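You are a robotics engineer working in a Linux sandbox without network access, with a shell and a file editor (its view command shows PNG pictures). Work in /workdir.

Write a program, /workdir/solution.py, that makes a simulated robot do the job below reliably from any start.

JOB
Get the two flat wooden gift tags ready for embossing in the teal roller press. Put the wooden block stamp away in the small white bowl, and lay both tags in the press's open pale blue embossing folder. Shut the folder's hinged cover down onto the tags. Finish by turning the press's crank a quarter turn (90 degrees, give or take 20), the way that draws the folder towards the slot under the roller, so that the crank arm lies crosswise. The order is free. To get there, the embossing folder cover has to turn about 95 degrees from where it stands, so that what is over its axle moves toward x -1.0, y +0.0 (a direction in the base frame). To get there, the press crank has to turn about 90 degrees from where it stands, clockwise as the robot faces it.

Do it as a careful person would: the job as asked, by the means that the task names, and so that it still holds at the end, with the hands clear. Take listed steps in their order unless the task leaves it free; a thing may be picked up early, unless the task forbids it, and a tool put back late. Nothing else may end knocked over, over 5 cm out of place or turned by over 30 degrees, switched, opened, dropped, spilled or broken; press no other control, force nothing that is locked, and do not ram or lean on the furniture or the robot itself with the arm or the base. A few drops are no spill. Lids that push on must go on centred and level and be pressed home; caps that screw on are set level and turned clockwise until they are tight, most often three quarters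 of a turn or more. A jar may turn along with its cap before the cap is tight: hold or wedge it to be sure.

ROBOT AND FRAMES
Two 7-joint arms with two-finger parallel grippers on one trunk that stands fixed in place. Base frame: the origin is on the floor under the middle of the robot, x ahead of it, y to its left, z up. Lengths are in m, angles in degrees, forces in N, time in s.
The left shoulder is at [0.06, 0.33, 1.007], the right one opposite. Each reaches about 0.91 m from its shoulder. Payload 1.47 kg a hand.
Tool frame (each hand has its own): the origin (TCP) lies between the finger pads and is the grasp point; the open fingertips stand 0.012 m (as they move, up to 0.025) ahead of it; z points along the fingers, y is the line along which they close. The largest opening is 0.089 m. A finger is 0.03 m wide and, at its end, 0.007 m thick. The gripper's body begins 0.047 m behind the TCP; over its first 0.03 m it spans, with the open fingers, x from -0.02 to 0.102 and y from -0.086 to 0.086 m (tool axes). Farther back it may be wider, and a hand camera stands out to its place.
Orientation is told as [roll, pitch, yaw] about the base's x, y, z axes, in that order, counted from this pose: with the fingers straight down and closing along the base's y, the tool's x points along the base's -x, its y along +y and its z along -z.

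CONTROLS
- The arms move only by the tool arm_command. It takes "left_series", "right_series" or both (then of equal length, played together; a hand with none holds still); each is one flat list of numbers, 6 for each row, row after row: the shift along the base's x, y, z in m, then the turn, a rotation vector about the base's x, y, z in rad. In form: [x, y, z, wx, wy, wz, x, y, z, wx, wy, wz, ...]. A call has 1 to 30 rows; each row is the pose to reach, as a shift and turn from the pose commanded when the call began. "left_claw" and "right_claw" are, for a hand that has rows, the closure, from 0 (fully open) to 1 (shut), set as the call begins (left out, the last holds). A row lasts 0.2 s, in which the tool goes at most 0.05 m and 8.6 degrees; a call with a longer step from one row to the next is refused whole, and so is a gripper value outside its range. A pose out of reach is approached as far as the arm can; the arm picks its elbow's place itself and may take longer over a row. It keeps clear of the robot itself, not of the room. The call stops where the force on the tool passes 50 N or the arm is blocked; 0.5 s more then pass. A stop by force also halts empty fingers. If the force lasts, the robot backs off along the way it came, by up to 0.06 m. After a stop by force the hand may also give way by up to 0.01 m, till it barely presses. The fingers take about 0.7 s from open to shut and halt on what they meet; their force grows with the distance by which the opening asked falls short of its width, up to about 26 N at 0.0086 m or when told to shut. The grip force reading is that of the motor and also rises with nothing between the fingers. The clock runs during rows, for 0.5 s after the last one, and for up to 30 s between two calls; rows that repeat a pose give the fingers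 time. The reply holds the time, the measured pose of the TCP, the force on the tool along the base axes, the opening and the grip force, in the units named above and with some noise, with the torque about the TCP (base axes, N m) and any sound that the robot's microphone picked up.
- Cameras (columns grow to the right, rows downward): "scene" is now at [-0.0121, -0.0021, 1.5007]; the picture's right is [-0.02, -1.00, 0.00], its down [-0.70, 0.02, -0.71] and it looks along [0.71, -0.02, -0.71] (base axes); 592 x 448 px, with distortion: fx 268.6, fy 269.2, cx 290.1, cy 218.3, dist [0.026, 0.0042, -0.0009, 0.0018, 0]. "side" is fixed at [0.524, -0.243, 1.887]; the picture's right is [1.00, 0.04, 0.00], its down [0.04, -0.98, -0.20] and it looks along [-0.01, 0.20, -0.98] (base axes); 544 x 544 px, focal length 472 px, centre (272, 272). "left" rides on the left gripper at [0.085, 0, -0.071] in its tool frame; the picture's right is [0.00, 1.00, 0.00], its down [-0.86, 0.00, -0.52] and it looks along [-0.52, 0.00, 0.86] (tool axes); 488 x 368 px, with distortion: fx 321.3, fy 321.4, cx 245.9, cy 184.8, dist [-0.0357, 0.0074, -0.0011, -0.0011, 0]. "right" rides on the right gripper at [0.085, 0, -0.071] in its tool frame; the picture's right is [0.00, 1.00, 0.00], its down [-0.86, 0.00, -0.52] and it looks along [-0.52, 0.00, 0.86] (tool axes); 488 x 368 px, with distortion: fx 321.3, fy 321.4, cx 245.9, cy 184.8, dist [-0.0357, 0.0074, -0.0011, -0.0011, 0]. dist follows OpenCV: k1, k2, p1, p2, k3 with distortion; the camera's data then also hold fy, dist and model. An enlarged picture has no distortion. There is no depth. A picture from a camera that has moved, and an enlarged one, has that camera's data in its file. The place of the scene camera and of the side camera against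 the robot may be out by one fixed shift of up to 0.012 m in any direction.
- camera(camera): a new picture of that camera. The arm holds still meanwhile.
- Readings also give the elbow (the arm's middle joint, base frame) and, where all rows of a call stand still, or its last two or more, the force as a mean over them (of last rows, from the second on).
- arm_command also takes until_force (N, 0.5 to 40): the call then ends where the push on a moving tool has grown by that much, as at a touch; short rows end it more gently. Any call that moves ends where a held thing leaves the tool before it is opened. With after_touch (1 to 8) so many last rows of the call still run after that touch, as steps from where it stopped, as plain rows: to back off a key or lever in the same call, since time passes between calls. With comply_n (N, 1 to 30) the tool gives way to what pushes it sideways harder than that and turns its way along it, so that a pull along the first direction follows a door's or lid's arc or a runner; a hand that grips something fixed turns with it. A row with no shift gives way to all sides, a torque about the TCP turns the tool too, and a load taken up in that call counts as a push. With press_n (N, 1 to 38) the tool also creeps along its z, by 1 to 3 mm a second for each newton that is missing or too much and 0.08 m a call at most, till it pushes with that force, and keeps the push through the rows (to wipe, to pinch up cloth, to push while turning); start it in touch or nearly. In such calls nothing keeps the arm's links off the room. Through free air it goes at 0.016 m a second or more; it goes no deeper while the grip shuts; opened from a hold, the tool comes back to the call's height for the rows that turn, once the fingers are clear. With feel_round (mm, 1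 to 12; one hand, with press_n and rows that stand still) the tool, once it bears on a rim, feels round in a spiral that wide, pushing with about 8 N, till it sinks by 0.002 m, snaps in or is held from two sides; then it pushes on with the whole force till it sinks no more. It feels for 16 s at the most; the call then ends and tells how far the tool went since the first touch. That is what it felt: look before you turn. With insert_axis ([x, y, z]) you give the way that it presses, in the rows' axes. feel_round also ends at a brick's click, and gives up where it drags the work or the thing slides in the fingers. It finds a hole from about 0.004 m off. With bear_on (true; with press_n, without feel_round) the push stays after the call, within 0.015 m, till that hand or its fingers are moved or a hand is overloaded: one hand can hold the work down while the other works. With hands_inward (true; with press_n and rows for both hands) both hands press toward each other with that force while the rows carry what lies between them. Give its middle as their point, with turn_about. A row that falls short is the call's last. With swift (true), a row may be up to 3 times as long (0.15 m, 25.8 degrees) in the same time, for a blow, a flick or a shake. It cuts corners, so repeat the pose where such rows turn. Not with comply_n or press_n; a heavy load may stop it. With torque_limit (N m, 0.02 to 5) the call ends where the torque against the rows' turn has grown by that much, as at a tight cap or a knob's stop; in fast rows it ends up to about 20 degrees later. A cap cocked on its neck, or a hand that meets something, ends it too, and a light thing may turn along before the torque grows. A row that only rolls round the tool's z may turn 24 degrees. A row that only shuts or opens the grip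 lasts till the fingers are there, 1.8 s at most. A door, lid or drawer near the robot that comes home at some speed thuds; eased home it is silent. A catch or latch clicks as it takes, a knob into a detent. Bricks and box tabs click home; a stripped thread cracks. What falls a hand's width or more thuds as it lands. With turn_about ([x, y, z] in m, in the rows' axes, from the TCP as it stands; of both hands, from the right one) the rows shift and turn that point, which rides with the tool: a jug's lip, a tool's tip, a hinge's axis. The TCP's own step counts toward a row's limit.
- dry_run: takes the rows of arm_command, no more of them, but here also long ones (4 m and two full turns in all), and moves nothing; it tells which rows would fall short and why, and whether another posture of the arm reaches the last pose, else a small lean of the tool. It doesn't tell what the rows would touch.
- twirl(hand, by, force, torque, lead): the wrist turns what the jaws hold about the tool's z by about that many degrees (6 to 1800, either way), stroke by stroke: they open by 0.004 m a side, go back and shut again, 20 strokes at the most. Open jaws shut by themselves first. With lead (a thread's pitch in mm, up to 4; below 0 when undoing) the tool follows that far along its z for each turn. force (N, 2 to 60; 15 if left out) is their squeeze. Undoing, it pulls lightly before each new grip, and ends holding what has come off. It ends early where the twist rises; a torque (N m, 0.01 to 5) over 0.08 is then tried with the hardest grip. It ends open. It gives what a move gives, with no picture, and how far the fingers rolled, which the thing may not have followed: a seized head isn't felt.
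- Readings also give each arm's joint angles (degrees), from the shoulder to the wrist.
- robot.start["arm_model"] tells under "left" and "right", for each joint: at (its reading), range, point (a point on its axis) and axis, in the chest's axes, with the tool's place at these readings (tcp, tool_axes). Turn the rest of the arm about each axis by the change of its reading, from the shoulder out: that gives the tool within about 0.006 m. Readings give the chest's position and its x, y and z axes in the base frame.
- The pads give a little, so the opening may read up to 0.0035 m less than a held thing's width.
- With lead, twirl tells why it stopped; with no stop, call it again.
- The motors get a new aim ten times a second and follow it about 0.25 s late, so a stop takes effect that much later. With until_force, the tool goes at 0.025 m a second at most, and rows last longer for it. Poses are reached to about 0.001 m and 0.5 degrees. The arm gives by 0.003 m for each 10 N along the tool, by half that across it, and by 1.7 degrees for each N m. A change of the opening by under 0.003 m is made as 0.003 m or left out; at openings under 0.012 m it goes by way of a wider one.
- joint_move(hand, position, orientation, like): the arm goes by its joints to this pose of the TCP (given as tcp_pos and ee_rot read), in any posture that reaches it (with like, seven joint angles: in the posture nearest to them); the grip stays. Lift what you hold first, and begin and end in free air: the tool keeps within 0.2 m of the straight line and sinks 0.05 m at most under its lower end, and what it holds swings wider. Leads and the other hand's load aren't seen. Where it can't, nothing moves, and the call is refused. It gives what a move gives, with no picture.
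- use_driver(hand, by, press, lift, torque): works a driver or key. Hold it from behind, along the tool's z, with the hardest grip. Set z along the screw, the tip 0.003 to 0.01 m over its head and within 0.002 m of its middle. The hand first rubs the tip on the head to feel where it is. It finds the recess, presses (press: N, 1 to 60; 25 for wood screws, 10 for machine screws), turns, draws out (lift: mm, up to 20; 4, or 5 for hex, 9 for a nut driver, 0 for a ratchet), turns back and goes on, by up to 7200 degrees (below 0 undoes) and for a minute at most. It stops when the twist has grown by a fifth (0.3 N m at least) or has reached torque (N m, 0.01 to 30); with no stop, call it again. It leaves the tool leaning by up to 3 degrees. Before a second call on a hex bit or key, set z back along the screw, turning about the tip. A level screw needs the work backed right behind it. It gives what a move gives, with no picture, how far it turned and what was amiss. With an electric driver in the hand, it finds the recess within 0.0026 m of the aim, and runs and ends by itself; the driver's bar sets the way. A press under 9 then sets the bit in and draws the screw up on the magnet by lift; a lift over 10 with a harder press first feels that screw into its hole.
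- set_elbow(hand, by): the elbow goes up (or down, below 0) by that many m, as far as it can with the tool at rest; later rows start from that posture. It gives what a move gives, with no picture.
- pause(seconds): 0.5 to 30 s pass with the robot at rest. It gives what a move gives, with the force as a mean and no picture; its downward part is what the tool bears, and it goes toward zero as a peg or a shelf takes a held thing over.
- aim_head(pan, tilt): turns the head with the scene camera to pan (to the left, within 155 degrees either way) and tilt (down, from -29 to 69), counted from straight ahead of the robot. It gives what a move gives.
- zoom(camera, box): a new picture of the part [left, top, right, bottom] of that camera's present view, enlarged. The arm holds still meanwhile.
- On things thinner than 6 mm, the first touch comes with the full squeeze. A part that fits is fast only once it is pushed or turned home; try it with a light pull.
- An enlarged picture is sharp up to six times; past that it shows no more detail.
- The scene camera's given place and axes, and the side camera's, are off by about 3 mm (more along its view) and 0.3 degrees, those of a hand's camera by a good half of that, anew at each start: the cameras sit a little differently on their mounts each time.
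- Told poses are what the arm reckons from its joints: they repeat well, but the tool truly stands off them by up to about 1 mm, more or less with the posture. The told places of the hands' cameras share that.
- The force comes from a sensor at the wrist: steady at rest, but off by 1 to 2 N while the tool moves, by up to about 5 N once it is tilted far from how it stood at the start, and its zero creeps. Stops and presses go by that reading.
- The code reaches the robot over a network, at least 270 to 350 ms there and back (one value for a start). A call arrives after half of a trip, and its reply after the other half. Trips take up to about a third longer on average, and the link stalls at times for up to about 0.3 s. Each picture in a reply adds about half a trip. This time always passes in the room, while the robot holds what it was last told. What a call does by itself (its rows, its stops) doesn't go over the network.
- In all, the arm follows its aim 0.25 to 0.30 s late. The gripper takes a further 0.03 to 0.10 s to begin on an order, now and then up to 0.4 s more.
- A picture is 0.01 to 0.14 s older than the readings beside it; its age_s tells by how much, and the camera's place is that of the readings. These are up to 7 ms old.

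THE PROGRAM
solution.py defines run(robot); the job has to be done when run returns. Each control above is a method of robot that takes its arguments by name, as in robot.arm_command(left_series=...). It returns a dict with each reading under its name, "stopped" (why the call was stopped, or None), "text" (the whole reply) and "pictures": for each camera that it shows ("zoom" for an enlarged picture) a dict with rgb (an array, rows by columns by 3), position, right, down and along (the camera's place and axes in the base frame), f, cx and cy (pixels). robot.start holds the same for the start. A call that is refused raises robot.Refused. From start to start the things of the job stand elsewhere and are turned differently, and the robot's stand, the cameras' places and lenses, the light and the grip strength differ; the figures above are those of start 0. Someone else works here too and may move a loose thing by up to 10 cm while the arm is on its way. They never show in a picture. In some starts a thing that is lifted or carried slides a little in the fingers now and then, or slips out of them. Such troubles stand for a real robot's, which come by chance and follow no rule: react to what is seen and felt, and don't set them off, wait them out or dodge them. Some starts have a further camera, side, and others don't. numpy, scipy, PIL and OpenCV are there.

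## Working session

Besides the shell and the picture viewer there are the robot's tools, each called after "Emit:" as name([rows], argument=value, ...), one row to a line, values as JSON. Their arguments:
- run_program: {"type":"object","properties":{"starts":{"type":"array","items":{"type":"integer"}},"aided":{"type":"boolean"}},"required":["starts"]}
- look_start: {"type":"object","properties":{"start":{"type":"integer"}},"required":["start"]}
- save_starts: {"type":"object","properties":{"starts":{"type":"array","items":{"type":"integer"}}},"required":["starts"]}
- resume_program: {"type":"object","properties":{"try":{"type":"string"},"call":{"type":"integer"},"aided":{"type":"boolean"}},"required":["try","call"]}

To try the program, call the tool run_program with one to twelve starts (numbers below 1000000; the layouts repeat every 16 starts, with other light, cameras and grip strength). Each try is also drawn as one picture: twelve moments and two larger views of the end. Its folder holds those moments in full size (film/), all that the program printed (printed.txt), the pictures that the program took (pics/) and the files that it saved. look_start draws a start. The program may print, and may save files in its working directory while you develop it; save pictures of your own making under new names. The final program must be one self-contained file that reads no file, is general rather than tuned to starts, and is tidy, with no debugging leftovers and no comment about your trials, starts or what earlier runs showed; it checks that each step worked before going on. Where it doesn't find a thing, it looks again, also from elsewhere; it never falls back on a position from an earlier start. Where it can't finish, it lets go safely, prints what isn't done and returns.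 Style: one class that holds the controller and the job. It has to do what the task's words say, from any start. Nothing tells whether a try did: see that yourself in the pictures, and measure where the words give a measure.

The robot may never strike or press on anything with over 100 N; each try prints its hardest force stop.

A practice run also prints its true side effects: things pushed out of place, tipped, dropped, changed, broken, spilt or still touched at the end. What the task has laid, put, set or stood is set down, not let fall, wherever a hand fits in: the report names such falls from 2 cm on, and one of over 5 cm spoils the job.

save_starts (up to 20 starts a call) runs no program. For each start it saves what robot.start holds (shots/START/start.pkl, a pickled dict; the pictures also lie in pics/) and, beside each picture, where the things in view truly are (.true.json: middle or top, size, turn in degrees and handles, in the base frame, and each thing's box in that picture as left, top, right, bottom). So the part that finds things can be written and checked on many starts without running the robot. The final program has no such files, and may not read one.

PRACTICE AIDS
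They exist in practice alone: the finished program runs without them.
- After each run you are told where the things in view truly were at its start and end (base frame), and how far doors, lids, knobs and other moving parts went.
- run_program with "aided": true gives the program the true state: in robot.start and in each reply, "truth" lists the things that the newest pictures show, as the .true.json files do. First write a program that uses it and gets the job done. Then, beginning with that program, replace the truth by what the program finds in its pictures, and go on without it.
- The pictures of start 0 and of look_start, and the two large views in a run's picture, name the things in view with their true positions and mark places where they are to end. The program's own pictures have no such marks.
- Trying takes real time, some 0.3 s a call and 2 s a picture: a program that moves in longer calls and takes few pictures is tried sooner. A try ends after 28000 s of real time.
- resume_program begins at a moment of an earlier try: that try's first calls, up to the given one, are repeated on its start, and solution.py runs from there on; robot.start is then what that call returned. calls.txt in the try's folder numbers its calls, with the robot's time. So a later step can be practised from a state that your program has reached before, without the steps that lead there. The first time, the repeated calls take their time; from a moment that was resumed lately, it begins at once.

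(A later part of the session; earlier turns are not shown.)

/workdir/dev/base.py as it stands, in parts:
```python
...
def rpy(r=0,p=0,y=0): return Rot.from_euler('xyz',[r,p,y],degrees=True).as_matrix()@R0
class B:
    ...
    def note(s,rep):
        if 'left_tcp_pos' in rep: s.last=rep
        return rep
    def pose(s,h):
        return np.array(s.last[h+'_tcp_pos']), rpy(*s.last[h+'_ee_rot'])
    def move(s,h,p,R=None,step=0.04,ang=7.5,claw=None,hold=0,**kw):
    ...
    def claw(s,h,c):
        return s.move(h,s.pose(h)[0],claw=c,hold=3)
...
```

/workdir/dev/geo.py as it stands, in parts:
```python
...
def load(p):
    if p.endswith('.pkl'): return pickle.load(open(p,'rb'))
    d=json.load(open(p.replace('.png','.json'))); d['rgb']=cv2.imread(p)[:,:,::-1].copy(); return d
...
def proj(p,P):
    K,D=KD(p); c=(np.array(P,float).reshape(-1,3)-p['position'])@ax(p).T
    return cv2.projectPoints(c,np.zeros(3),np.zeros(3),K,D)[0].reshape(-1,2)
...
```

View /workdir/runs/002_start0/film/04_32s.png

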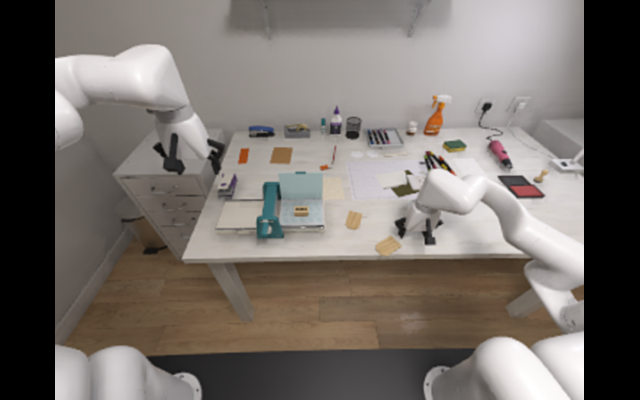

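```bash
cd /workdir
cat dev/base.py > solution.py; cat >> solution.py <<'E'
OP=[0,.018,.0308,.0439,.0527,.0619,.0707,.0799,.0887]; TIP=[.025,.0258,.0253,.024,.0227,.0211,.0188,.016,.013]; CL=[1,.8,.65,.5,.4,.3,.2,.1,0]
tip=lambda o: np.interp(o,OP,TIP)
cl=lambda o: np.interp(o,OP,CL)
def run(robot):
    b=B(robot)
    T=robot.start['truth']
    if isinstance(T,dict): T=T['things']
    get=lambda n:[t for t in T if t['name']==n]
    st=get('wood block stamp')[0]; bowl=get('bead dish')[0]; tags=get('plywood gift tag'); f=get('embossing folder')[0]['top']
    px,py=f[0]+.002,f[1]+.115
    b.move('left',[0.42,0.36,1.12],rpy(0,0,0))
    sx,sy,_=st['centre']
    b.move('right',[sx-.03,sy-.03,1.0],rpy(0,0,-90))
    b.pic('right','s0')
    b.move('right',[sx,sy,0.90],rpy(0,0,-90),claw=cl(.048),step=.02)
    b.pic('right','s1'); b.pic('scene','s1z',box=[220,150,340,270])
    b.move('right',[sx,sy,0.806+.012+.025],step=.01,until_force=5)
    b.claw('right',1)
    b.pic('right','s2'); b.pic('scene','s2z',box=[220,150,340,270])
    b.move('right',[sx,sy,0.865],step=.01)
    bx,by,_=bowl['centre']
    b.move('right',[sx,sy-.15,0.865],step=.03)
    b.pic('right','s3')
    b.move('right',[bx,by,0.85],step=.03)
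    b.pic('right','s4')
    b.move('right',[bx,by,0.79],step=.004,until_force=2.5)
    b.claw('right',cl(.044))
    b.move('right',[bx,by,0.88],step=.02)
    b.pic('right','s5')
    for i,t in enumerate(tags):
        x,y,_=t['centre']; yaw=(t['yaw']-15)%180-165
        b.move('right',[x,y,0.88],rpy(0,0,yaw),claw=cl(.072))
        b.pic('right',f't{i}a')
        b.move('right',[x,y,0.79],step=.02)
        b.pic('right',f't{i}b')
        rep=b.move('right',[x,y,0.77],step=.002,until_force=3)
        p=b.pose('right')[0]
        b.move('right',p+[0,0,.003])
        b.claw('right',1)
        b.pic('right',f't{i}c')
        b.move('right',[x,y,0.80],step=.005)
        b.move('right',[x,y,0.85],step=.02)
        b.pic('right',f't{i}d')
        b.move('right',[f[0]-.02,f[1]-.2,0.85],rpy(),step=.03)
        yy=f[1]+(.026,-.046)[i]
        b.move('right',[f[0]-.004,yy,0.85],rpy(),step=.02,until_force=8)
        b.pic('right',f't{i}e')
        b.move('right',[f[0]-.004,yy,0.82],step=.002,until_force=3)
        b.pic('scene',f't{i}z',box=[220,150,340,270])
        b.claw('right',cl(.064))
        b.move('right',[f[0]-.004,yy,0.90],step=.01)
        b.pic('right',f't{i}f')
    hx=px+.064
    b.move('right',[f[0],f[1],1.02],claw=1)
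    b.move('right',[hx+.05,f[1],1.02])
    b.move('right',[hx+.05,f[1],0.945])
    for dx in (.02,.01,0,-.01,-.02,-.035,-.05):
        b.move('right',[hx+dx+.015,f[1],0.945-max(0,-dx)*.2],step=.004,hold=2)
        pic=b.pic('side'); 
        print([t['now'] for t in b.last['truth'] if t['name']=='embossing folder cover'], b.last['text'].split('\n')[-1])
    b.move('right',[hx-.05,f[1],1.02])
    b.pic('scene','cz',box=[220,150,340,270])
E
```

```text
(no output)
```

Emit:
run_program(starts=[0], aided=true)

```text
start 0: the program ran to its end; ended at 125 s after 76 calls; force stops 0; side effects: none; picture: runs/003_start0/film.png
truly, at the start (base frame, m): wood block stamp middle [0.598, 0.035, 0.819], turned -90.0 degrees; bead dish middle [0.635, -0.44, 0.776], turned 100.0 degrees; plywood gift tag middle [0.474, -0.276, 0.761], turned 121.0 degrees; embossing folder top [0.608, 0.035, 0.806], turned -90.0 degrees; plywood gift tag middle [0.597, -0.171, 0.761], turned 161.0 degrees; embossing folder cover middle [0.68, 0.035, 0.876], turned to 95.0 degrees (shut 0.0, open 99.0); press crank middle [0.484, 0.15, 0.863], turned to 0.0 degrees (shut 0.0, open 360.0); press roller middle [0.61, 0.15, 0.831], turned to 0.0 degrees (shut 0.0, open 360.0); embossing press middle [0.61, 0.15, 0.819], turned -90.0 degrees; press bed middle [0.61, 0.035, 0.8], slid to 0.0 (shut 0.0, open 0.23)
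truly, at the end (base frame, m): wood block stamp middle [0.635, -0.439, 0.777], turned -90.0 degrees; bead dish middle [0.635, -0.44, 0.776], turned 100.0 degrees; plywood gift tag middle [0.604, 0.059, 0.807], turned -180.0 degrees; embossing folder top [0.608, 0.035, 0.806], turned -90.0 degrees; plywood gift tag middle [0.605, -0.012, 0.807], turned -180.0 degrees; embossing folder cover middle [0.68, 0.035, 0.876], turned to 95.2 degrees (shut 0.0, open 99.0); press crank middle [0.484, 0.15, 0.863], turned to 0.0 degrees (shut 0.0, open 360.0); press bed middle [0.61, 0.035, 0.8], slid to 0.0 (shut 0.0, open 0.23); press roller middle [0.61, 0.15, 0.831], turned to 0.0 degrees (shut 0.0, open 360.0); embossing press middle [0.61, 0.15, 0.819], turned -90.0 degrees; cream card middle [0.79, -0.095, 0.76], its own corners [[0.718, -0.15, 0.76], [0.866, -0.145, 0.76], [0.862, -0.04, 0.76], [0.714, -0.045, 0.76]], 100% lying open; eraser middle [0.935, -0.08, 0.766], turned -75.0 degrees; punch plunger middle [0.759, 0.37, 0.8], slid to -0.0 (shut 0.0, open 0.016); punch lever middle [0.791, 0.37, 0.808], turned to -9.0 degrees (shut -9.0, open 2.0); circle punch middle [0.791, 0.37, 0.784], turned -90.0 degrees
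truly, parts that move: embossing folder cover turns from 0 (shut) to 99 (open) degrees: 95 at the start, 95 to 95.2 on the way, 95.2 at the end; press crank turns from 0 (shut) to 360 (open) degrees: 0 at the start, 0 to 0 on the way, 0 at the end; press roller turns from 0 (shut) to 360 (open) degrees: 0 at the start, 0 to 0 on the way, 0 at the end; press bed slides from 0 (shut) to 230 (open) mm: 0 at the start, 0 to 0 on the way, 0 at the end; punch plunger slides from 0 (shut) to 16 (open) mm: -0 at the start, -0 to -0 on the way, -0 at the end; punch lever turns from -9 (shut) to 2 (open) degrees: -9 at the start, -9 to -9 on the way, -9 at the end
much as was asked; the commanded pose now lies on the row's line, as far along as the tool got J [36.6, 39.9, -8.4, 83.7, 6.5, 56.8, -153.6]
right -> [ 0.6052 -0.0106  0.8288] got [0.6046, -0.0105, 0.8289] [0.0, 0.0, 0.3] F [0.5, -0.3, 0.0] op 0.0652 0.1 stop None J [36.7, 39.8, -8.4, 84.0, 6.5, 56.7, -153.6]
right -> [ 0.604 -0.011  0.9  ] got [0.6038, -0.0119, 0.9001] [0.1, 0.0, 0.2] F [-0.1, -0.1, -0.1] op 0.0652 0.0 stop None J [36.1, 35.0, -7.9, 79.7, 5.0, 65.7, -152.8]
right -> [0.608 0.035 1.02 ] got [0.608, 0.0353, 1.0195] [0.1, -0.1, 0.2] F [0.1, 0.3, 0.0] op 0.0 19.9 stop None J [36.2, 44.0, -5.6, 44.9, 3.9, 91.1, -148.0]
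right -> [0.724 0.035 1.02 ] got [0.6237, 0.0344, 1.0192] [0.2, -0.1, 0.2] F [0.1, 0.1, 0.2] op 0.0 20.5 stop None J [33.7, 58.0, -4.8, 19.8, 4.3, 102.1, -148.1]
right -> [0.724 0.035 0.945] got [0.6244, 0.0346, 1.0174] [0.1, 0.0, 0.2] F [0.1, 0.1, 0.2] op 0.0 20.4 stop None J [33.7, 57.8, -4.8, 20.6, 4.2, 101.6, -148.2]
right -> [0.709 0.035 0.945] got [0.6269, 0.0337, 1.0146] [0.2, -0.1, 0.2] F [0.0, 0.1, 0.3] op 0.0 20.5 stop None J [33.5, 54.3, -3.4, 27.5, 2.9, 98.0, -148.2]
[95.2] head pan, tilt: [-1.3, 44.8]
right -> [0.699 0.035 0.945] got [0.6316, 0.0334, 1.0081] [0.3, -0.3, 0.2] F [0.1, 0.0, 0.4] op 0.0 20.6 stop None J [33.2, 56.8, -3.3, 24.1, 2.9, 98.8, -148.4]
[95.2] head pan, tilt: [-1.3, 44.8]
right -> [0.689 0.035 0.945] got [0.636, 0.0326, 1.002] [0.4, -0.4, 0.2] F [0.1, 0.1, 0.1] op 0.0 20.3 stop None J [32.7, 59.7, -3.1, 19.9, 2.8, 99.9, -148.5]
[95.2] head pan, tilt: [-1.3, 44.8]
right -> [0.679 0.035 0.943] got [0.6414, 0.0322, 0.9921] [0.4, -0.5, 0.2] F [0.0, 0.1, 0.1] op 0.0 20.7 stop None J [32.4, 58.0, -2.3, 24.8, 2.1, 96.6, -148.8]
[95.2] head pan, tilt: [-1.3, 44.8]
right -> [0.669 0.035 0.941] got [0.6548, 0.0326, 0.9648] [0.7, -0.9, 0.2] F [0.0, 0.1, 0.3] op 0.0 20.5 stop None J [31.5, 63.1, -1.2, 20.1, 1.2, 95.7, -149.1]
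[95.2] head pan, tilt: [-1.3, 44.8]
right -> [0.654 0.035 0.938] got [0.6538, 0.0354, 0.9373] [0.6, -0.7, 0.2] F [0.2, 0.2, 0.1] op 0.0 19.6 stop None J [31.1, 54.7, 1.2, 39.9, -0.8, 84.4, -148.3]
[95.2] head pan, tilt: [-1.3, 44.8]
right -> [0.639 0.035 0.935] got [0.639, 0.0349, 0.9353] [0.6, -0.7, 0.2] F [0.2, 0.0, 0.0] op 0.0 20.6 stop None J [31.5, 48.4, 1.4, 51.3, -0.9, 79.4, -147.6]
[95.2] head pan, tilt: [-1.3, 44.8]
right -> [0.624 0.035 1.02 ] got [0.6243, 0.0352, 1.0204] [0.7, -0.9, 0.2] F [0.1, 0.3, 0.1] op 0.0 20.2 stop None J [32.2, 49.8, 2.1, 34.8, -1.6, 94.3, -146.8]
```

```bash
cd /workdir; head -36 runs/003_start0/printed.txt | sed 's/stopped in row/row/; s/(right hand).*tool got//' | cut -c1-200; cat > dev/mont.py <<'E'
import sys,cv2,numpy as np,pickle
def mont(files,out='pics/v.png',cols=4,w=488,h=368):
    ims=[]
    for f in files:
        im=pickle.load(open(f,'rb'))['rgb'][:,:,::-1].copy() if f.endswith('pkl') else cv2.imread(f)
        im=cv2.resize(im,(w,h),interpolation=cv2.INTER_AREA if im.shape[1]>w else cv2.INTER_CUBIC); cv2.putText(im,'/'.join(f.split('/')[1:2]+f.split('/')[-1:])[-32:-4],(3,14),0,0.45,(0,0,255),1); ims.append(im)
    while len(ims)%cols: ims.append(np.zeros_like(ims[0]))
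    cv2.imwrite(out,np.vstack([np.hstack(ims[i:i+cols]) for i in range(0,len(ims),cols)]))
if __name__=='__main__':
    a=sys.argv[1:]; cols=int(a[0]); w=int(a[1]); mont(a[2:],cols=cols,w=w,h=w*368//488)
E
cd /workdir; python3 dev/mont.py 4 488 runs/003_start0/{s0,s1,s2,s2z,s4,s5,t0a,t0b,t0c,t0d,t0e,t0z,t1d,t1e,t1f,cz}.pkl
```

```text
left -> [0.42 0.36 1.12] got [0.4197, 0.3599, 1.1194] [-0.1, 0.1, -0.1] F [-0.4, -0.6, 0.2] op 0.0887 0.0 stop None J [44.0, -28.6, -35.5, 112.7, -16.0, 91.2, -168.5]
right -> [0.568 0.005 1.   ] got [0.5691, 0.005, 1.0005] [0.1, -0.2, -89.9] F [0.4, 0.2, -0.1] op 0.0887 0.0 stop None J [49.6, 29.2, -22.8, 74.2, 10.9, 78.8, -62.9]
right -> [0.598 0.035 0.9  ] got [0.5972, 0.0357, 0.8998] [-0.1, 0.3, -90.2] F [-0.2, 0.2, 0.2] op 0.0488 0.0 stop None J [48.2, 41.2, -21.5, 71.8, 15.2, 69.6, -63.5]
right -> [0.598 0.035 0.843] got [0.5975, 0.0344, 0.8428] [-0.1, 0.2, -90.1] F [0.2, -0.1, 0.0] op 0.0488 0.0 stop None J [49.1, 44.5, -21.9, 76.3, 17.5, 62.4, -65.1]
right -> [0.5975 0.0344 0.8428] got [0.5976, 0.0342, 0.8431] [-0.1, 0.3, -90.2] F [0.3, 0.0, 0.3] op 0.032 26.0 stop None J [49.1, 44.4, -22.0, 76.4, 17.5, 62.4, -65.1]
right -> [0.598 0.035 0.865] got [0.5979, 0.0351, 0.8642] [-0.1, 0.2, -90.2] F [0.2, 0.2, -0.6] op 0.032 26.4 stop None J [48.9, 43.2, -22.0, 74.6, 16.7, 65.2, -64.5]
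right -> [ 0.598 -0.115  0.865] got [0.5974, -0.1152, 0.8657] [-0.1, 0.2, -90.2] F [0.1, -0.1, 0.0] op 0.032 26.5 stop None J [44.0, 29.1, -26.5, 98.1, 15.4, 56.4, -78.0]
right -> [ 0.635 -0.44   0.85 ] got [0.6355, -0.4386, 0.8495] [-0.1, 0.2, -90.2] F [0.0, 0.1, -0.1] op 0.032 25.9 stop None J [15.2, 33.2, -31.4, 96.6, 20.3, 56.2, -113.4]
right -> [ 0.635 -0.44   0.79 ] got [0.636, -0.4398, 0.8008] [0.0, 0.2, -90.2] F [0.3, -0.1, 0.1] op 0.032 25.9 stop row 14  J [13.3, 37.4, -28.7, 98.2, 22.5, 50.3, -114.9]
right -> [ 0.636  -0.4398  0.8008] got [0.6358, -0.4408, 0.8007] [0.0, 0.2, -90.2] F [0.1, 0.1, 0.0] op 0.0448 0.0 stop None J [13.2, 37.4, -28.7, 98.1, 22.5, 50.3, -115.0]
right -> [ 0.635 -0.44   0.88 ] got [0.6347, -0.4394, 0.8795] [0.0, 0.2, -90.2] F [-0.1, -0.2, -0.2] op 0.0448 0.0 stop None J [14.3, 30.1, -30.6, 95.3, 17.5, 59.4, -111.7]
right -> [ 0.474 -0.276  0.88 ] got [0.4736, -0.2764, 0.8802] [-0.1, -0.2, -59.2] F [0.1, 0.1, 0.1] op 0.072 0.1 stop None J [30.7, -3.3, -23.1, 135.7, -2.1, 47.3, -111.8]
right -> [ 0.474 -0.276  0.79 ] got [0.475, -0.2763, 0.7904] [-0.1, -0.2, -58.7] F [0.0, 0.0, 0.1] op 0.072 0.1 stop None J [29.3, 9.5, -21.4, 139.5, 6.1, 31.8, -118.3]
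right -> [ 0.474 -0.276  0.77 ] got [0.4743, -0.276, 0.7786] [0.0, -0.2, -58.7] F [0.0, -0.4, 0.9] op 0.072 0.0 stop row 9  J [32.8, 11.7, -24.5, 139.8, 9.3, 29.8, -120.6]
right -> [ 0.4743 -0.276   0.7816] got [0.4743, -0.276, 0.7812] [-0.1, -0.2, -58.7] F [0.1, 0.0, -0.1] op 0.072 0.0 stop None J [33.0, 11.3, -24.7, 139.8, 8.8, 30.3, -120.2]
right -> [ 0.4743 -0.276   0.7812] got [0.474, -0.276, 0.7824] [0.0, 0.0, -58.9] F [-0.9, -0.3, 3.1] op 0.056 25.7 stop None J [32.8, 11.0, -24.6, 139.8, 9.0, 30.4, -120.2]
right -> [ 0.474 -0.276  0.8  ] got [0.4735, -0.2761, 0.7991] [-0.1, -0.1, -58.9] F [0.1, 0.1, -0.2] op 0.056 26.0 stop None J [33.3, 8.2, -25.4, 139.6, 6.2, 33.3, -118.1]
right -> [ 0.474 -0.276  0.85 ] got [0.4742, -0.2764, 0.8496] [-0.1, -0.1, -58.9] F [0.1, -0.1, -0.1] op 0.056 25.3 stop None J [33.4, 0.6, -26.0, 137.5, 0.2, 42.0, -113.8]
right -> [ 0.588 -0.165  0.85 ] got [0.5877, -0.164, 0.8498] [-0.1, 0.2, -0.1] F [-0.3, -0.1, 0.0] op 0.056 25.5 stop None J [31.4, 24.2, -15.5, 106.0, 8.0, 51.2, -167.8]
right -> [0.604 0.061 0.85 ] got [0.6044, 0.0611, 0.8502] [0.0, 0.1, 0.3] F [0.1, -0.2, 0.1] op 0.056 25.6 stop None J [41.3, 47.6, -9.1, 66.9, 7.3, 66.1, -148.1]
right -> [0.604 0.061 0.82 ] got [0.6051, 0.0602, 0.8301] [0.0, 0.1, 0.2] F [0.2, -0.5, 0.4] op 0.056 25.7 stop row 13  J [41.0, 48.7, -8.6, 68.4, 7.3, 63.4, -148.3]
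right -> [0.6051 0.0602 0.8301] got [0.6041, 0.06, 0.8304] [0.3, 0.1, 0.2] F [0.3, -1.6, 0.4] op 0.0648 0.1 stop None J [40.9, 48.3, -8.5, 69.0, 7.4, 63.1, -148.3]
right -> [0.604 0.061 0.9  ] got [0.6033, 0.0618, 0.8994] [0.0, 0.1, 0.2] F [-0.1, -0.1, -0.4] op 0.0652 0.1 stop None J [40.4, 45.3, -7.9, 62.7, 6.0, 72.5, -147.3]
right -> [ 0.597 -0.171  0.88 ] got [0.5972, -0.1708, 0.8807] [0.3, -0.4, -19.2] F [-0.2, 0.2, 0.0] op 0.072 0.1 stop None J [30.3, 22.5, -15.7, 103.1, 7.3, 54.9, -149.2]
right -> [ 0.597 -0.171  0.79 ] got [0.5976, -0.1712, 0.79] [0.1, -0.4, -19.2] F [-0.1, -0.1, 0.1] op 0.072 0.1 stop None J [29.9, 31.1, -14.8, 106.6, 10.9, 43.2, -151.6]
right -> [ 0.597 -0.171  0.77 ] got [0.5974, -0.1713, 0.7785] [0.1, -0.3, -19.2] F [-0.2, 0.2, 0.8] op 0.072 0.5 stop row 8  J [29.5, 32.3, -14.3, 106.8, 11.2, 41.9, -151.7]
right -> [ 0.5974 -0.1713  0.7815] got [0.5973, -0.1715, 0.7818] [0.1, -0.4, -19.2] F [-0.1, -0.1, 0.0] op 0.072 0.1 stop None J [29.5, 31.9, -14.3, 106.9, 11.0, 42.2, -151.6]
right -> [ 0.5973 -0.1715  0.7818] got [0.5975, -0.1714, 0.7827] [0.1, -0.4, -19.2] F [-0.3, -0.3, 2.4] op 0.056 25.8 stop None J [29.5, 31.9, -14.3, 106.8, 11.0, 42.2, -151.6]
right -> [ 0.597 -0.171  0.8  ] got [0.5966, -0.1712, 0.799] [0.1, -0.4, -19.2] F [-0.3, -0.2, -0.4] op 0.056 25.5 stop None J [29.7, 29.9, -14.5, 106.8, 10.1, 44.1, -151.0]
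right -> [ 0.597 -0.171  0.85 ] got [0.5965, -0.1708, 0.8497] [0.1, -0.4, -19.2] F [-0.1, 0.2, -0.1] op 0.056 26.1 stop None J [29.9, 25.0, -14.9, 105.0, 7.9, 50.7, -149.5]
right -> [ 0.588 -0.165  0.85 ] got [0.5886, -0.1652, 0.8503] [-0.1, 0.2, -0.1] F [0.1, -0.3, 0.1] op 0.056 25.7 stop None J [27.2, 23.8, -11.0, 105.9, 5.6, 51.0, -166.4]
right -> [ 0.604 -0.011  0.85 ] got [0.6032, -0.0108, 0.8501] [-0.1, 0.2, 0.3] F [0.3, 0.2, 0.0] op 0.056 25.9 stop None J [35.8, 38.0, -7.2, 83.0, 5.2, 59.5, -152.8]
right -> [ 0.604 -0.011  0.82 ] got [0.6052, -0.0106, 0.8288] [0.1, 0.0, 0.2] F [-0.5, -0.2, 0.7] op 0.056 26.1 stop row 14  J [36.6, 39.9, -8.4, 83.7, 6.5, 56.8, -153.6]
right -> [ 0.6052 -0.0106  0.8288] got [0.6046, -0.0105, 0.8289] [0.0, 0.0, 0.3] F [0.5, -0.3, 0.0] op 0.0652 0.1 stop None J [36.7, 39.8, -8.4, 84.0, 6.5, 56.7, -153.6]
right -> [ 0.604 -0.011  0.9  ] got [0.6038, -0.0119, 0.9001] [0.1, 0.0, 0.2] F [-0.1, -0.1, -0.1] op 0.0652 0.0 stop None J [36.1, 35.0, -7.9, 79.7, 5.0, 65.7, -152.8]
right -> [0.608 0.035 1.02 ] got [0.608, 0.0353, 1.0195] [0.1, -0.1, 0.2] F [0.1, 0.3, 0.0] op 0.0 19.9 stop None J [36.2, 44.0, -5.6, 44.9, 3.9, 91.1, -148.0]
```

View /workdir/pics/v.png

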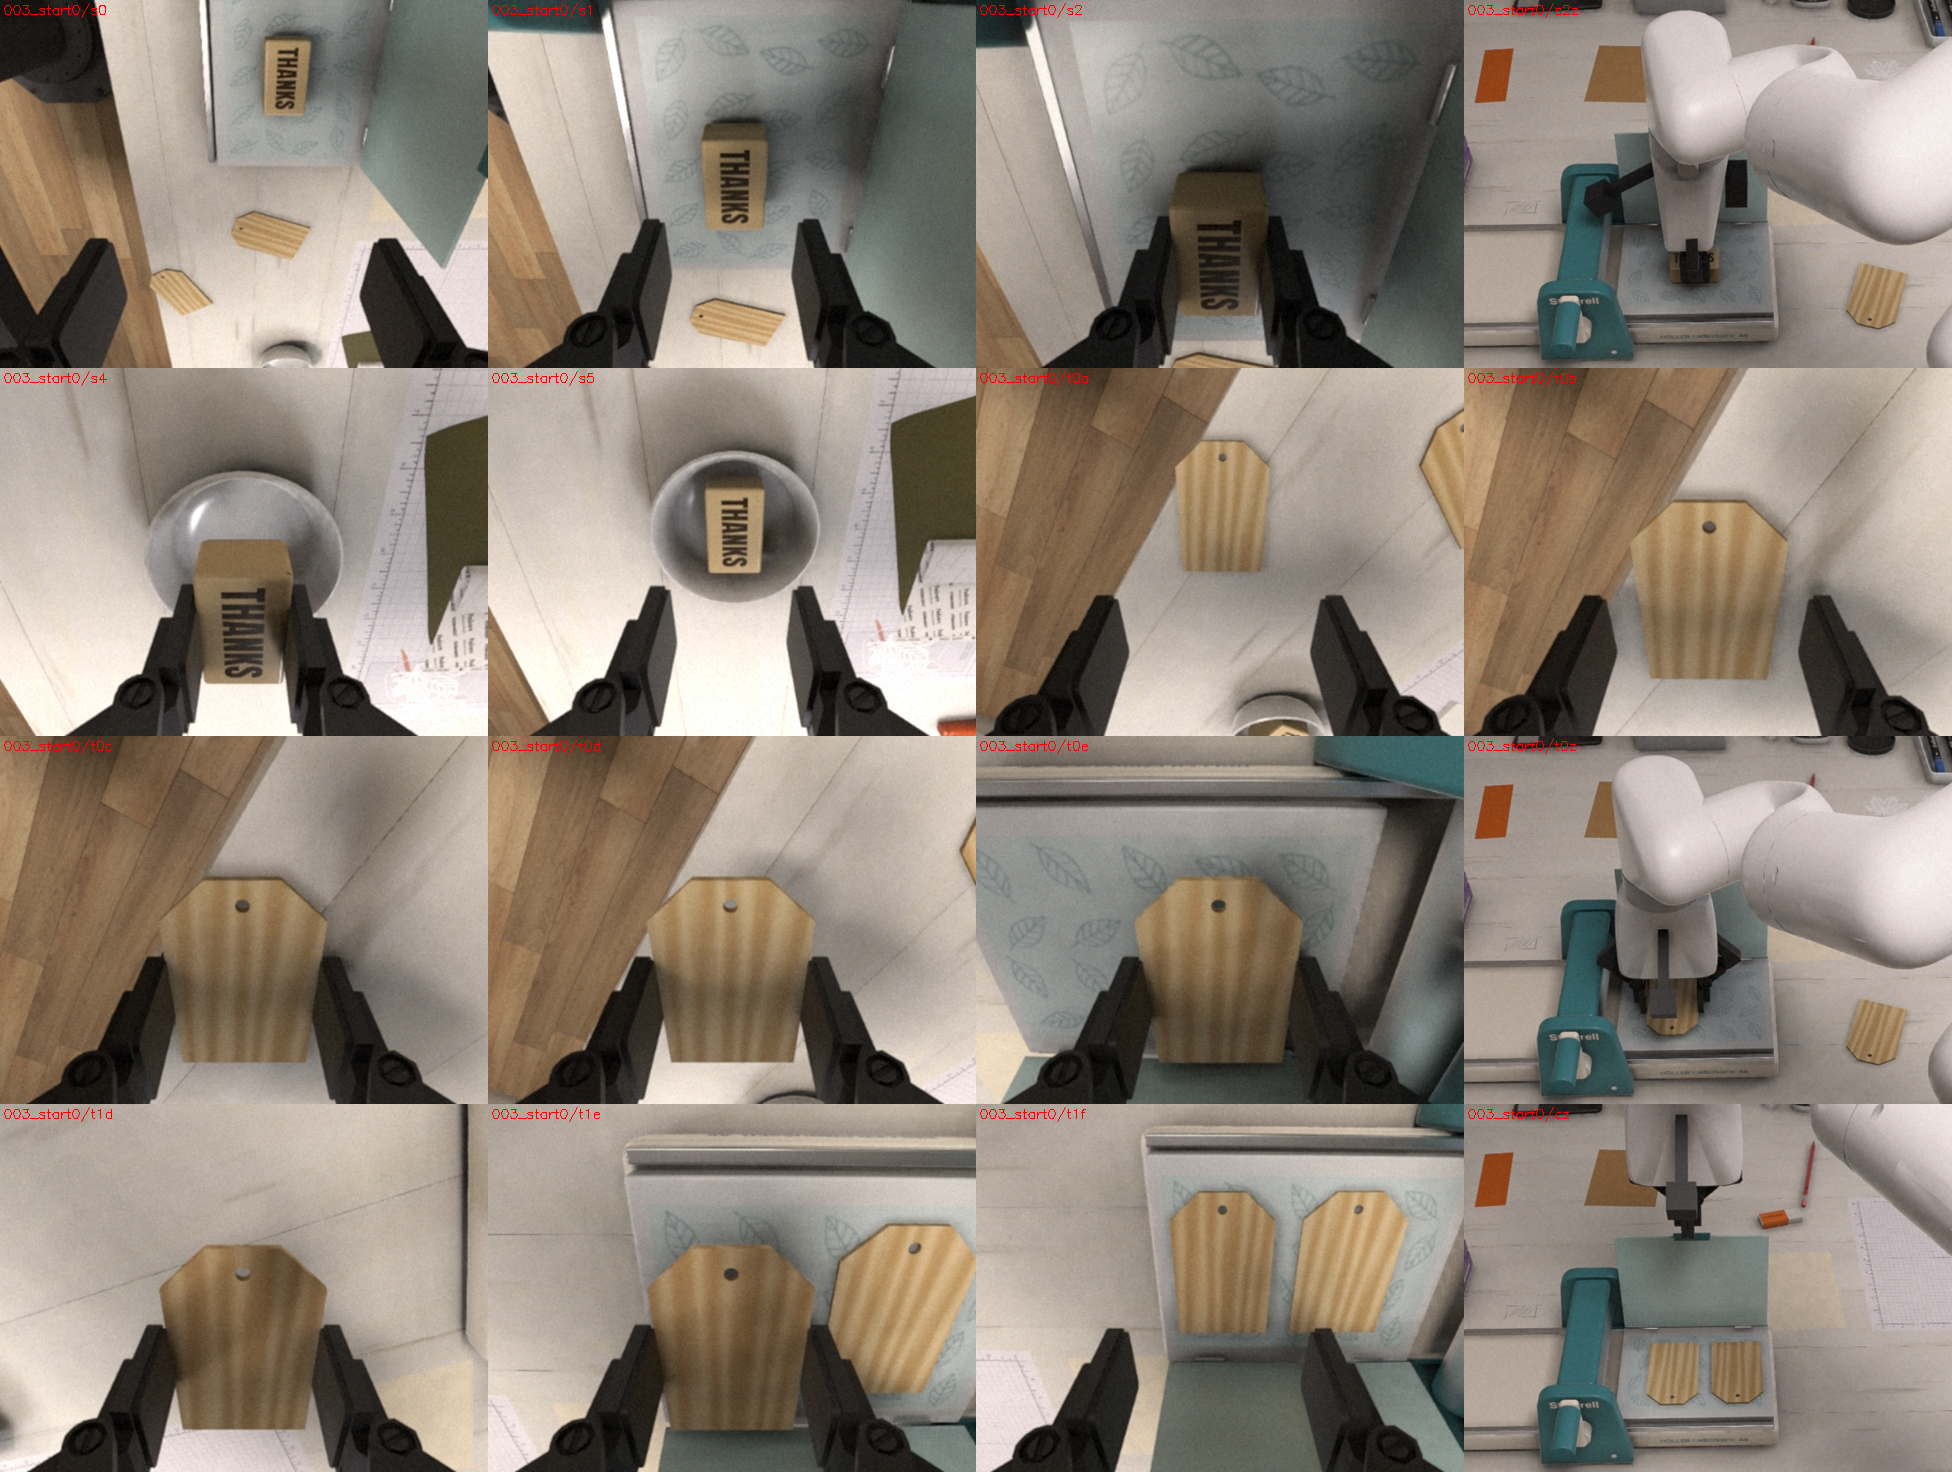

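```bash
cd /workdir; sed -n 54,60p runs/003_start0/calls.txt
cat dev/base.py > solution.py; cat >> solution.py <<'E'
OP=[0,.018,.0308,.0439,.0527,.0619,.0707,.0799,.0887]; TIP=[.025,.0258,.0253,.024,.0227,.0211,.0188,.016,.013]; CL=[1,.8,.65,.5,.4,.3,.2,.1,0]
tip=lambda o: np.interp(o,OP,TIP)
cl=lambda o: np.interp(o,OP,CL)
def run(robot):
    b=B(robot)
    px,py=.61,.15; f=[.608,.035]
    def now(n='embossing folder cover'):
        b.pic('side'); print('   NOW',[t['now'] for t in b.last['truth'] if t['name']==n], b.last['text'].split('\n')[-1])
    hx=px+.064; hz=.808
    R=rpy(0,-35,0); z=R[:,2]
    tipto=lambda P,**k: b.move('right',np.array(P)-z*.025,R,**k)
    tipto([f[0],f[1],0.99],claw=1)
    tipto([hx+.06,f[1],0.97])
    for a,r in ((105,.128),(95,.128),(85,.128),(75,.128),(65,.128),(55,.128)):
        a=np.radians(a)
        tipto([hx-r*np.cos(a)+.018,f[1],hz+r*np.sin(a)-.012],step=.004,hold=2)
        now()
        b.pic('scene','c%d'%round(np.degrees(a)),box=[220,150,340,270])
    p=b.pose('right')[0]
    b.move('right',p+[0,0,.1]); b.note(robot.pause(seconds=3)); now()
    b.move('right',[.45,-.15,1.0],rpy(0,0,-90))
    b.move('left',[.45,.08,1.03],rpy(-59,0,0)@Rot.from_euler('z',90,degrees=True).as_matrix().T)
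    b.move('right',[.45,-.15,1.0],rpy(0,0,-90))
    for o in (0,.044,.066,.0887):
        b.claw('right',cl(o)); b.pic('left','g%d'%(o*1000)); print('POSE',b.pose('right'))
    b.move('right',[.45,-.15,1.0],rpy(0,0,0),claw=cl(.056)); b.pic('left','gs'); print('POSE',b.pose('right'))
E
```

```text
54 96.7 s zoom
55 98.7 s arm_command
56 101.1 s arm_command
57 101.5 s camera
58 103.3 s arm_command
59 104.6 s arm_command
60 105.7 s arm_command
```

```bash
cd /workdir; python3 - <<'E'
s=open('solution.py').read()
i=s.index("    b.move('right',[.45,-.15,1.0],rpy(0,0,-90))")
s=s[:i]+'''    b.move('right',[.42,-.12,1.12],rpy(0,20,0))
    import json
    def shot(n):
        pic=b.pic('scene',n,box=[260,90,440,270]); pickle.dump(b.pose('right'),open(n+'_pose.pkl','wb'))
    for o in (0,.044,.066,.0887):
        b.claw('right',cl(o)); shot('g%d'%(o*1000))
    b.move('right',[.42,-.12,1.12],rpy(0,20,0)@Rot.from_euler('z',90,degrees=True).as_matrix(),claw=cl(.056)); shot('gs')
'''
open('solution.py','w').write(s)
E
```

```text
(no output)
```

Emit:
resume_program(try="003_start0", call=57, aided=true)

```text
start 0: the program ran to its end; ended at 152 s after 34 calls; force stops 0; side effects: none; picture: runs/004_start0/film.png
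truly, at the start (base frame, m): wood block stamp middle [0.598, 0.035, 0.819], turned -90.0 degrees; bead dish middle [0.635, -0.44, 0.776], turned 100.0 degrees; plywood gift tag middle [0.474, -0.276, 0.761], turned 121.0 degrees; embossing folder top [0.608, 0.035, 0.806], turned -90.0 degrees; plywood gift tag middle [0.597, -0.171, 0.761], turned 161.0 degrees; embossing folder cover middle [0.68, 0.035, 0.876], turned to 95.0 degrees (shut 0.0, open 99.0); press crank middle [0.484, 0.15, 0.863], turned to 0.0 degrees (shut 0.0, open 360.0); press roller middle [0.61, 0.15, 0.831], turned to 0.0 degrees (shut 0.0, open 360.0); embossing press middle [0.61, 0.15, 0.819], turned -90.0 degrees; press bed middle [0.61, 0.035, 0.8], slid to 0.0 (shut 0.0, open 0.23)
truly, at the end (base frame, m): wood block stamp middle [0.635, -0.439, 0.777], turned -90.0 degrees; bead dish middle [0.635, -0.44, 0.776], turned 100.0 degrees; plywood gift tag middle [0.604, 0.059, 0.807], turned -180.0 degrees; embossing folder top [0.608, 0.035, 0.806], turned -90.0 degrees; plywood gift tag middle [0.604, -0.012, 0.807], turned -180.0 degrees; embossing folder cover middle [0.607, 0.035, 0.813], turned to 3.8 degrees (shut 0.0, open 99.0); press crank middle [0.484, 0.15, 0.863], turned to 0.0 degrees (shut 0.0, open 360.0); press bed middle [0.61, 0.035, 0.8], slid to 0.0 (shut 0.0, open 0.23); press roller middle [0.61, 0.15, 0.831], turned to 0.0 degrees (shut 0.0, open 360.0); embossing press middle [0.61, 0.15, 0.819], turned -90.0 degrees
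truly, parts that move: embossing folder cover turns from 0 (shut) to 99 (open) degrees: 95 at the start, 3.8 to 95.2 on the way, 3.8 at the end; press crank turns from 0 (shut) to 360 (open) degrees: 0 at the start, 0 to 0 on the way, 0 at the end; press roller turns from 0 (shut) to 360 (open) degrees: 0 at the start, 0 to 0 on the way, 0 at the end; press bed slides from 0 (shut) to 230 (open) mm: 0 at the start, 0 to 0 on the way, 0 at the end; punch plunger slides from 0 (shut) to 16 (open) mm: -0 at the start, -0 to -0 on the way, -0 at the end; punch lever turns from -9 (shut) to 2 (open) degrees: -9 at the start, -9 to -9 on the way, -9 at the end
ht -> [0.7108 0.035  0.9401] got [0.7108, 0.0353, 0.9398] [0.1, -35.0, 0.0] F [0.0, 0.1, 0.0] op 0.0 20.3 stop None J [44.0, 38.8, -15.5, 80.3, -16.8, 33.4, -134.0]
   NOW [95.2] head pan, tilt: [-1.3, 44.8]
right -> [0.6888 0.035  0.944 ] got [0.689, 0.0351, 0.9439] [0.1, -35.0, 0.0] F [0.1, -0.1, 0.1] op 0.0 20.2 stop None J [46.3, 34.8, -16.5, 86.2, -18.8, 32.2, -131.4]
   NOW [88.4] head pan, tilt: [-1.3, 44.8]
right -> [0.6665 0.035  0.944 ] got [0.6662, 0.0347, 0.9445] [-0.5, -35.0, 0.3] F [0.2, 0.2, 0.2] op 0.0 20.4 stop None J [50.8, 31.5, -19.9, 91.6, -19.4, 31.1, -129.6]
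   NOW [79.4] head pan, tilt: [-1.3, 44.8]
right -> [0.6445 0.035  0.9401] got [0.6446, 0.0353, 0.9398] [0.1, -35.0, -0.1] F [0.2, 0.3, 0.4] op 0.0 19.8 stop None J [53.2, 28.5, -20.9, 97.1, -21.8, 29.1, -126.2]
   NOW [3.8] head pan, tilt: [-1.3, 44.8]
right -> [0.6236 0.035  0.9325] got [0.6236, 0.0343, 0.9321] [0.1, -35.0, -0.1] F [0.1, 0.0, 0.2] op 0.0 20.4 stop None J [55.7, 26.1, -22.1, 101.9, -24.6, 27.5, -122.6]
   NOW [3.8] head pan, tilt: [-1.3, 44.8]
right -> [0.6042 0.035  0.9213] got [0.6043, 0.0354, 0.9213] [0.1, -35.0, -0.1] F [0.2, -0.2, 0.2] op 0.0 19.7 stop None J [58.2, 24.5, -23.4, 105.9, -27.5, 26.0, -118.7]
   NOW [3.8] head pan, tilt: [-1.3, 44.8]
right -> [0.6043 0.0354 1.0213] got [0.6043, 0.0354, 1.0221] [0.2, -35.0, -0.1] F [0.1, 0.2, 0.2] op 0.0 20.1 stop None J [56.5, 17.1, -20.0, 98.8, -24.3, 39.3, -125.8]
   NOW [3.8] head pan, tilt: [-1.3, 44.8]
right -> [ 0.42 -0.12  1.12] got [0.4194, -0.1199, 1.1197] [0.1, 19.8, 0.2] F [0.2, -0.2, 0.1] op 0.0 20.2 stop None J [42.3, 4.9, -18.6, 84.8, 9.9, 108.6, -155.0]
right -> [ 0.4194 -0.1199  1.1197] got [0.4195, -0.1197, 1.1197] [0.0, 19.9, 0.2] F [0.3, -0.1, 0.0] op 0.0 20.9 stop None J [42.3, 5.0, -18.6, 84.7, 9.9, 108.7, -155.0]
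right -> [ 0.4195 -0.1197  1.1197] got [0.4195, -0.1197, 1.1197] [0.0, 19.9, 0.2] F [0.5, -0.2, -0.2] op 0.0439 0.1 stop None J [42.3, 5.0, -18.6, 84.7, 9.9, 108.7, -155.0]
right -> [ 0.4195 -0.1197  1.1197] got [0.4195, -0.1197, 1.1197] [0.0, 19.9, 0.2] F [0.3, -0.2, -0.2] op 0.0661 0.1 stop None J [42.3, 5.0, -18.6, 84.7, 9.9, 108.7, -155.0]
right -> [ 0.4195 -0.1197  1.1197] got [0.4195, -0.1197, 1.1197] [0.0, 19.9, 0.2] F [0.3, 0.1, -0.1] op 0.0887 0.0 stop None J [42.3, 5.0, -18.6, 84.7, 9.9, 108.7, -155.0]
right -> [ 0.42 -0.12  1.12] got [0.4202, -0.1203, 1.1198] [-20.2, -0.1, -90.4] F [0.3, 0.0, -0.2] op 0.0569 0.0 stop None J [43.1, 5.5, -19.8, 84.2, 10.2, 109.1, -64.8]
```

```bash
cd /workdir; cat > /tmp/m.py <<'E'
import sys; sys.path.insert(0,'dev')
from geo import *
ims=[]
for n in ('g0','g44','g66','g88','gs'):
    p=load(f'runs/004_start0/{n}.pkl'); t,R=pickle.load(open(f'runs/004_start0/{n}_pose.pkl','rb'))
    res=.0005; us=np.arange(-.11,.11,res); vs=np.arange(-.22,.04,res)
    V,U=np.meshgrid(vs,us,indexing='ij'); e=R[:,1] if n!='gs' else R[:,0]
    P=t+U.reshape(-1,1)*e+V.reshape(-1,1)*R[:,2]
    uv=proj(p,P).astype(np.float32)
    im=cv2.remap(p['rgb'],uv[:,0].reshape(U.shape),uv[:,1].reshape(U.shape),cv2.INTER_CUBIC)[:,:,::-1].copy()
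    im=(255*(im/255.)**.6).astype(np.uint8)
    for u in np.arange(-.1,.101,.02):
        c=int((u+.11)/res); cv2.line(im,(c,0),(c,600),(0,200,0),1); cv2.putText(im,'%d'%round(u*1000),(c-12,515),0,.35,(0,0,255))
    for v in np.arange(-.2,.03,.02):
        c=int((v+.22)/res); cv2.line(im,(0,c),(600,c),(0,200,0),1); cv2.putText(im,'%d'%round(v*1000),(0,c),0,.35,(0,0,255))
    ims.append(im)
ims.append(cv2.resize(load('runs/004_start0/c85.pkl')['rgb'][:,:,::-1],(ims[0].shape[1],ims[0].shape[0])))
cv2.imwrite('pics/v.png',np.vstack([np.hstack(ims[:3]),np.hstack(ims[3:])]))
E
python3 /tmp/m.py; grep -i -E "sound|thud|click" runs/004_start0/printed.txt
```

```text
(no output)
```

View /workdir/pics/v.png

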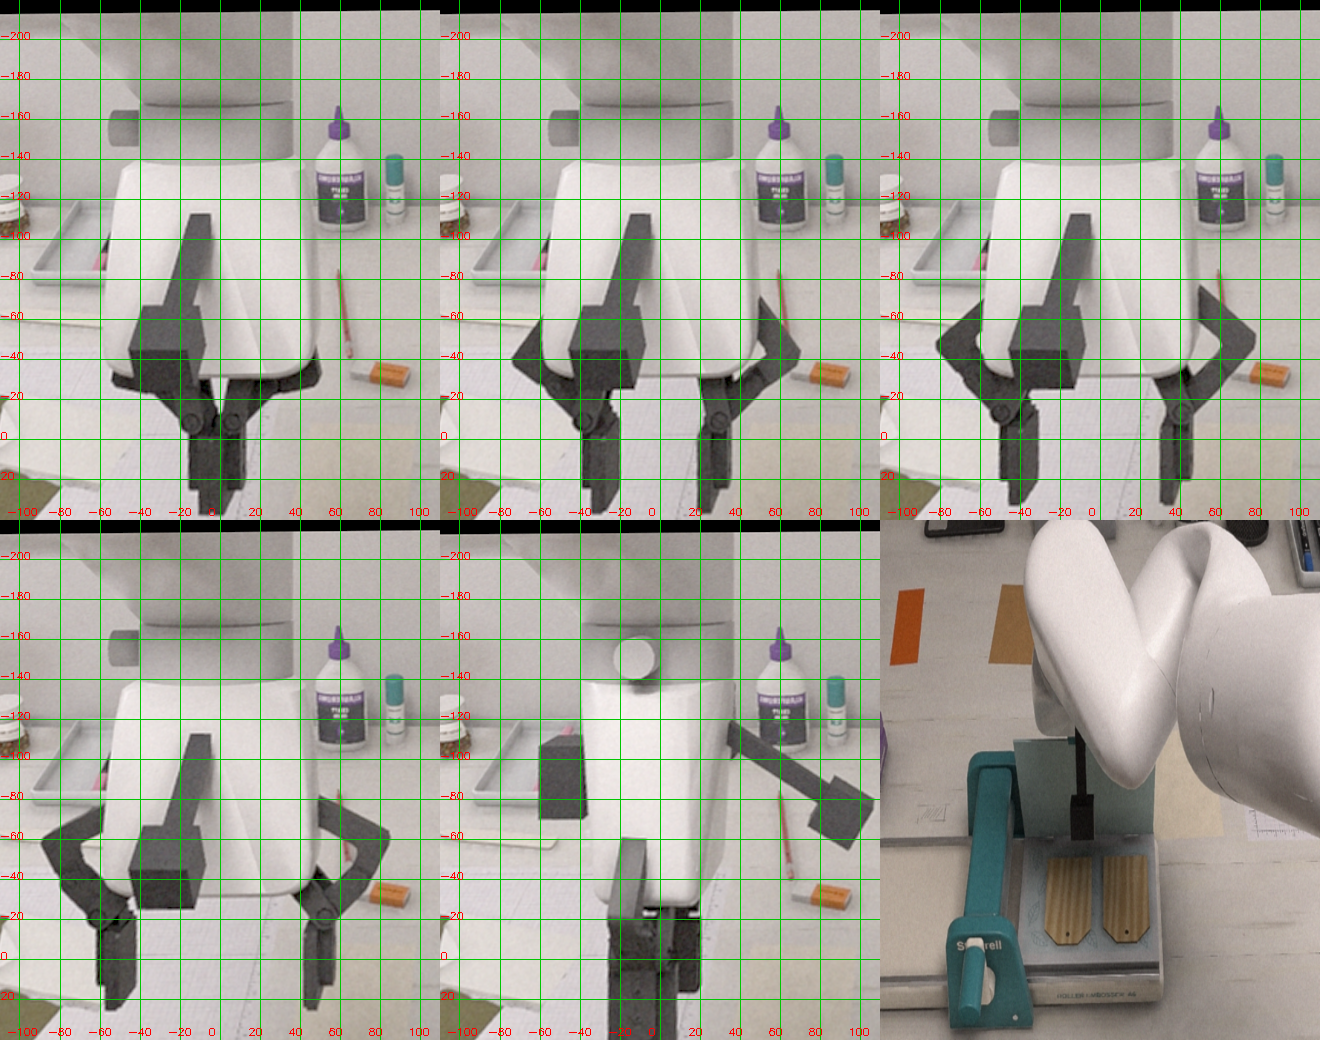

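```bash
cd /workdir
cat dev/base.py > solution.py; cat >> solution.py <<'E'
OP=[0,.018,.0308,.0439,.0527,.0619,.0707,.0799,.0887]; TIP=[.025,.0258,.0253,.024,.0227,.0211,.0188,.016,.013]; CL=[1,.8,.65,.5,.4,.3,.2,.1,0]
tip=lambda o: np.interp(o,OP,TIP)
cl=lambda o: np.interp(o,OP,CL)
def run(robot):
    b=B(robot)
    px,py=.61,.15; f=[.608,.035]
    def now(n='embossing folder cover'):
        b.pic('side'); print('   NOW',[t['now'] for t in b.last['truth'] if t['name']==n])
    H=np.array([px+.064,f[1]-.04,.808]); L=.132
    def cage(th,phi,d,back=0):
        R=Rot.from_euler('y',-phi,degrees=True).as_matrix()@rpy(0,0,-90)
        t=np.radians(th); u=np.array([-np.cos(t),0,np.sin(t)])
        M=H+u*(L-d/2)
        return M+R[:,2]*(d/2*np.cos(np.radians(phi-90+th))-.0255-back),R
    p,R=cage(95,28,.014,.05)
    b.move('right',[.58,f[1]-.04,.97],R,claw=cl(.026))
    b.move('right',p,R); b.pic('right','k0')
    p,R=cage(95,28,.014)
    b.move('right',p,R,step=.005,until_force=4); b.pic('right','k1'); now()
    for th in (85,75,60,45,30,20,12,6,2):
        phi=np.interp(th,[10,70,95],[60,35,28]); d=np.interp(th,[5,30],[.008,.014])
        p,R=cage(th,phi,d)
        rep=b.move('right',p,R,step=.008,ang=3,until_force=4); print(th,rep['text'].split('\n')[-1][:100]); now()
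        if th in (60,20,2): b.pic('right','k_%d'%th); b.pic('scene','ks_%d'%th,box=[200,150,360,290])
    b.move('right',p+[-.03,0,.005],R,step=.004); now()
    b.move('right',p+[-.04,0,.12],R)
    b.move('right',[.45,-.25,1.05],rpy(0,0,-45))
    P=np.array([px-.145,py,.831])
    def crank(a,roll,back=0):
        R=rpy(roll,0,0); a=np.radians(a)
        return P+.05*np.array([0,-np.sin(a),np.cos(a)])-R[:,2]*(back+.005),R
    b.move('left',*crank(0,-15,.08),claw=cl(.05)); b.pic('left','c0')
    b.move('left',*crank(0,-15),step=.01,until_force=5); b.pic('left','c1')
    b.claw('left',cl(.029))
    for a in range(10,100,12):
        b.move('left',*crank(a,-15+a*.72),step=.004,ang=3,until_force=25); now('press crank')
    b.pic('left','c2'); b.pic('scene','c2s',box=[200,150,360,290])
    b.claw('left',cl(.045))
    b.move('left',*crank(94,-15+94*.72,.09),step=.01)
    b.move('left',[px-.12,py-.03,1.05],rpy()); b.pic('left','c3')
    b.note(robot.pause(seconds=10)); now('press crank')
E
```

```text
(no output)
```

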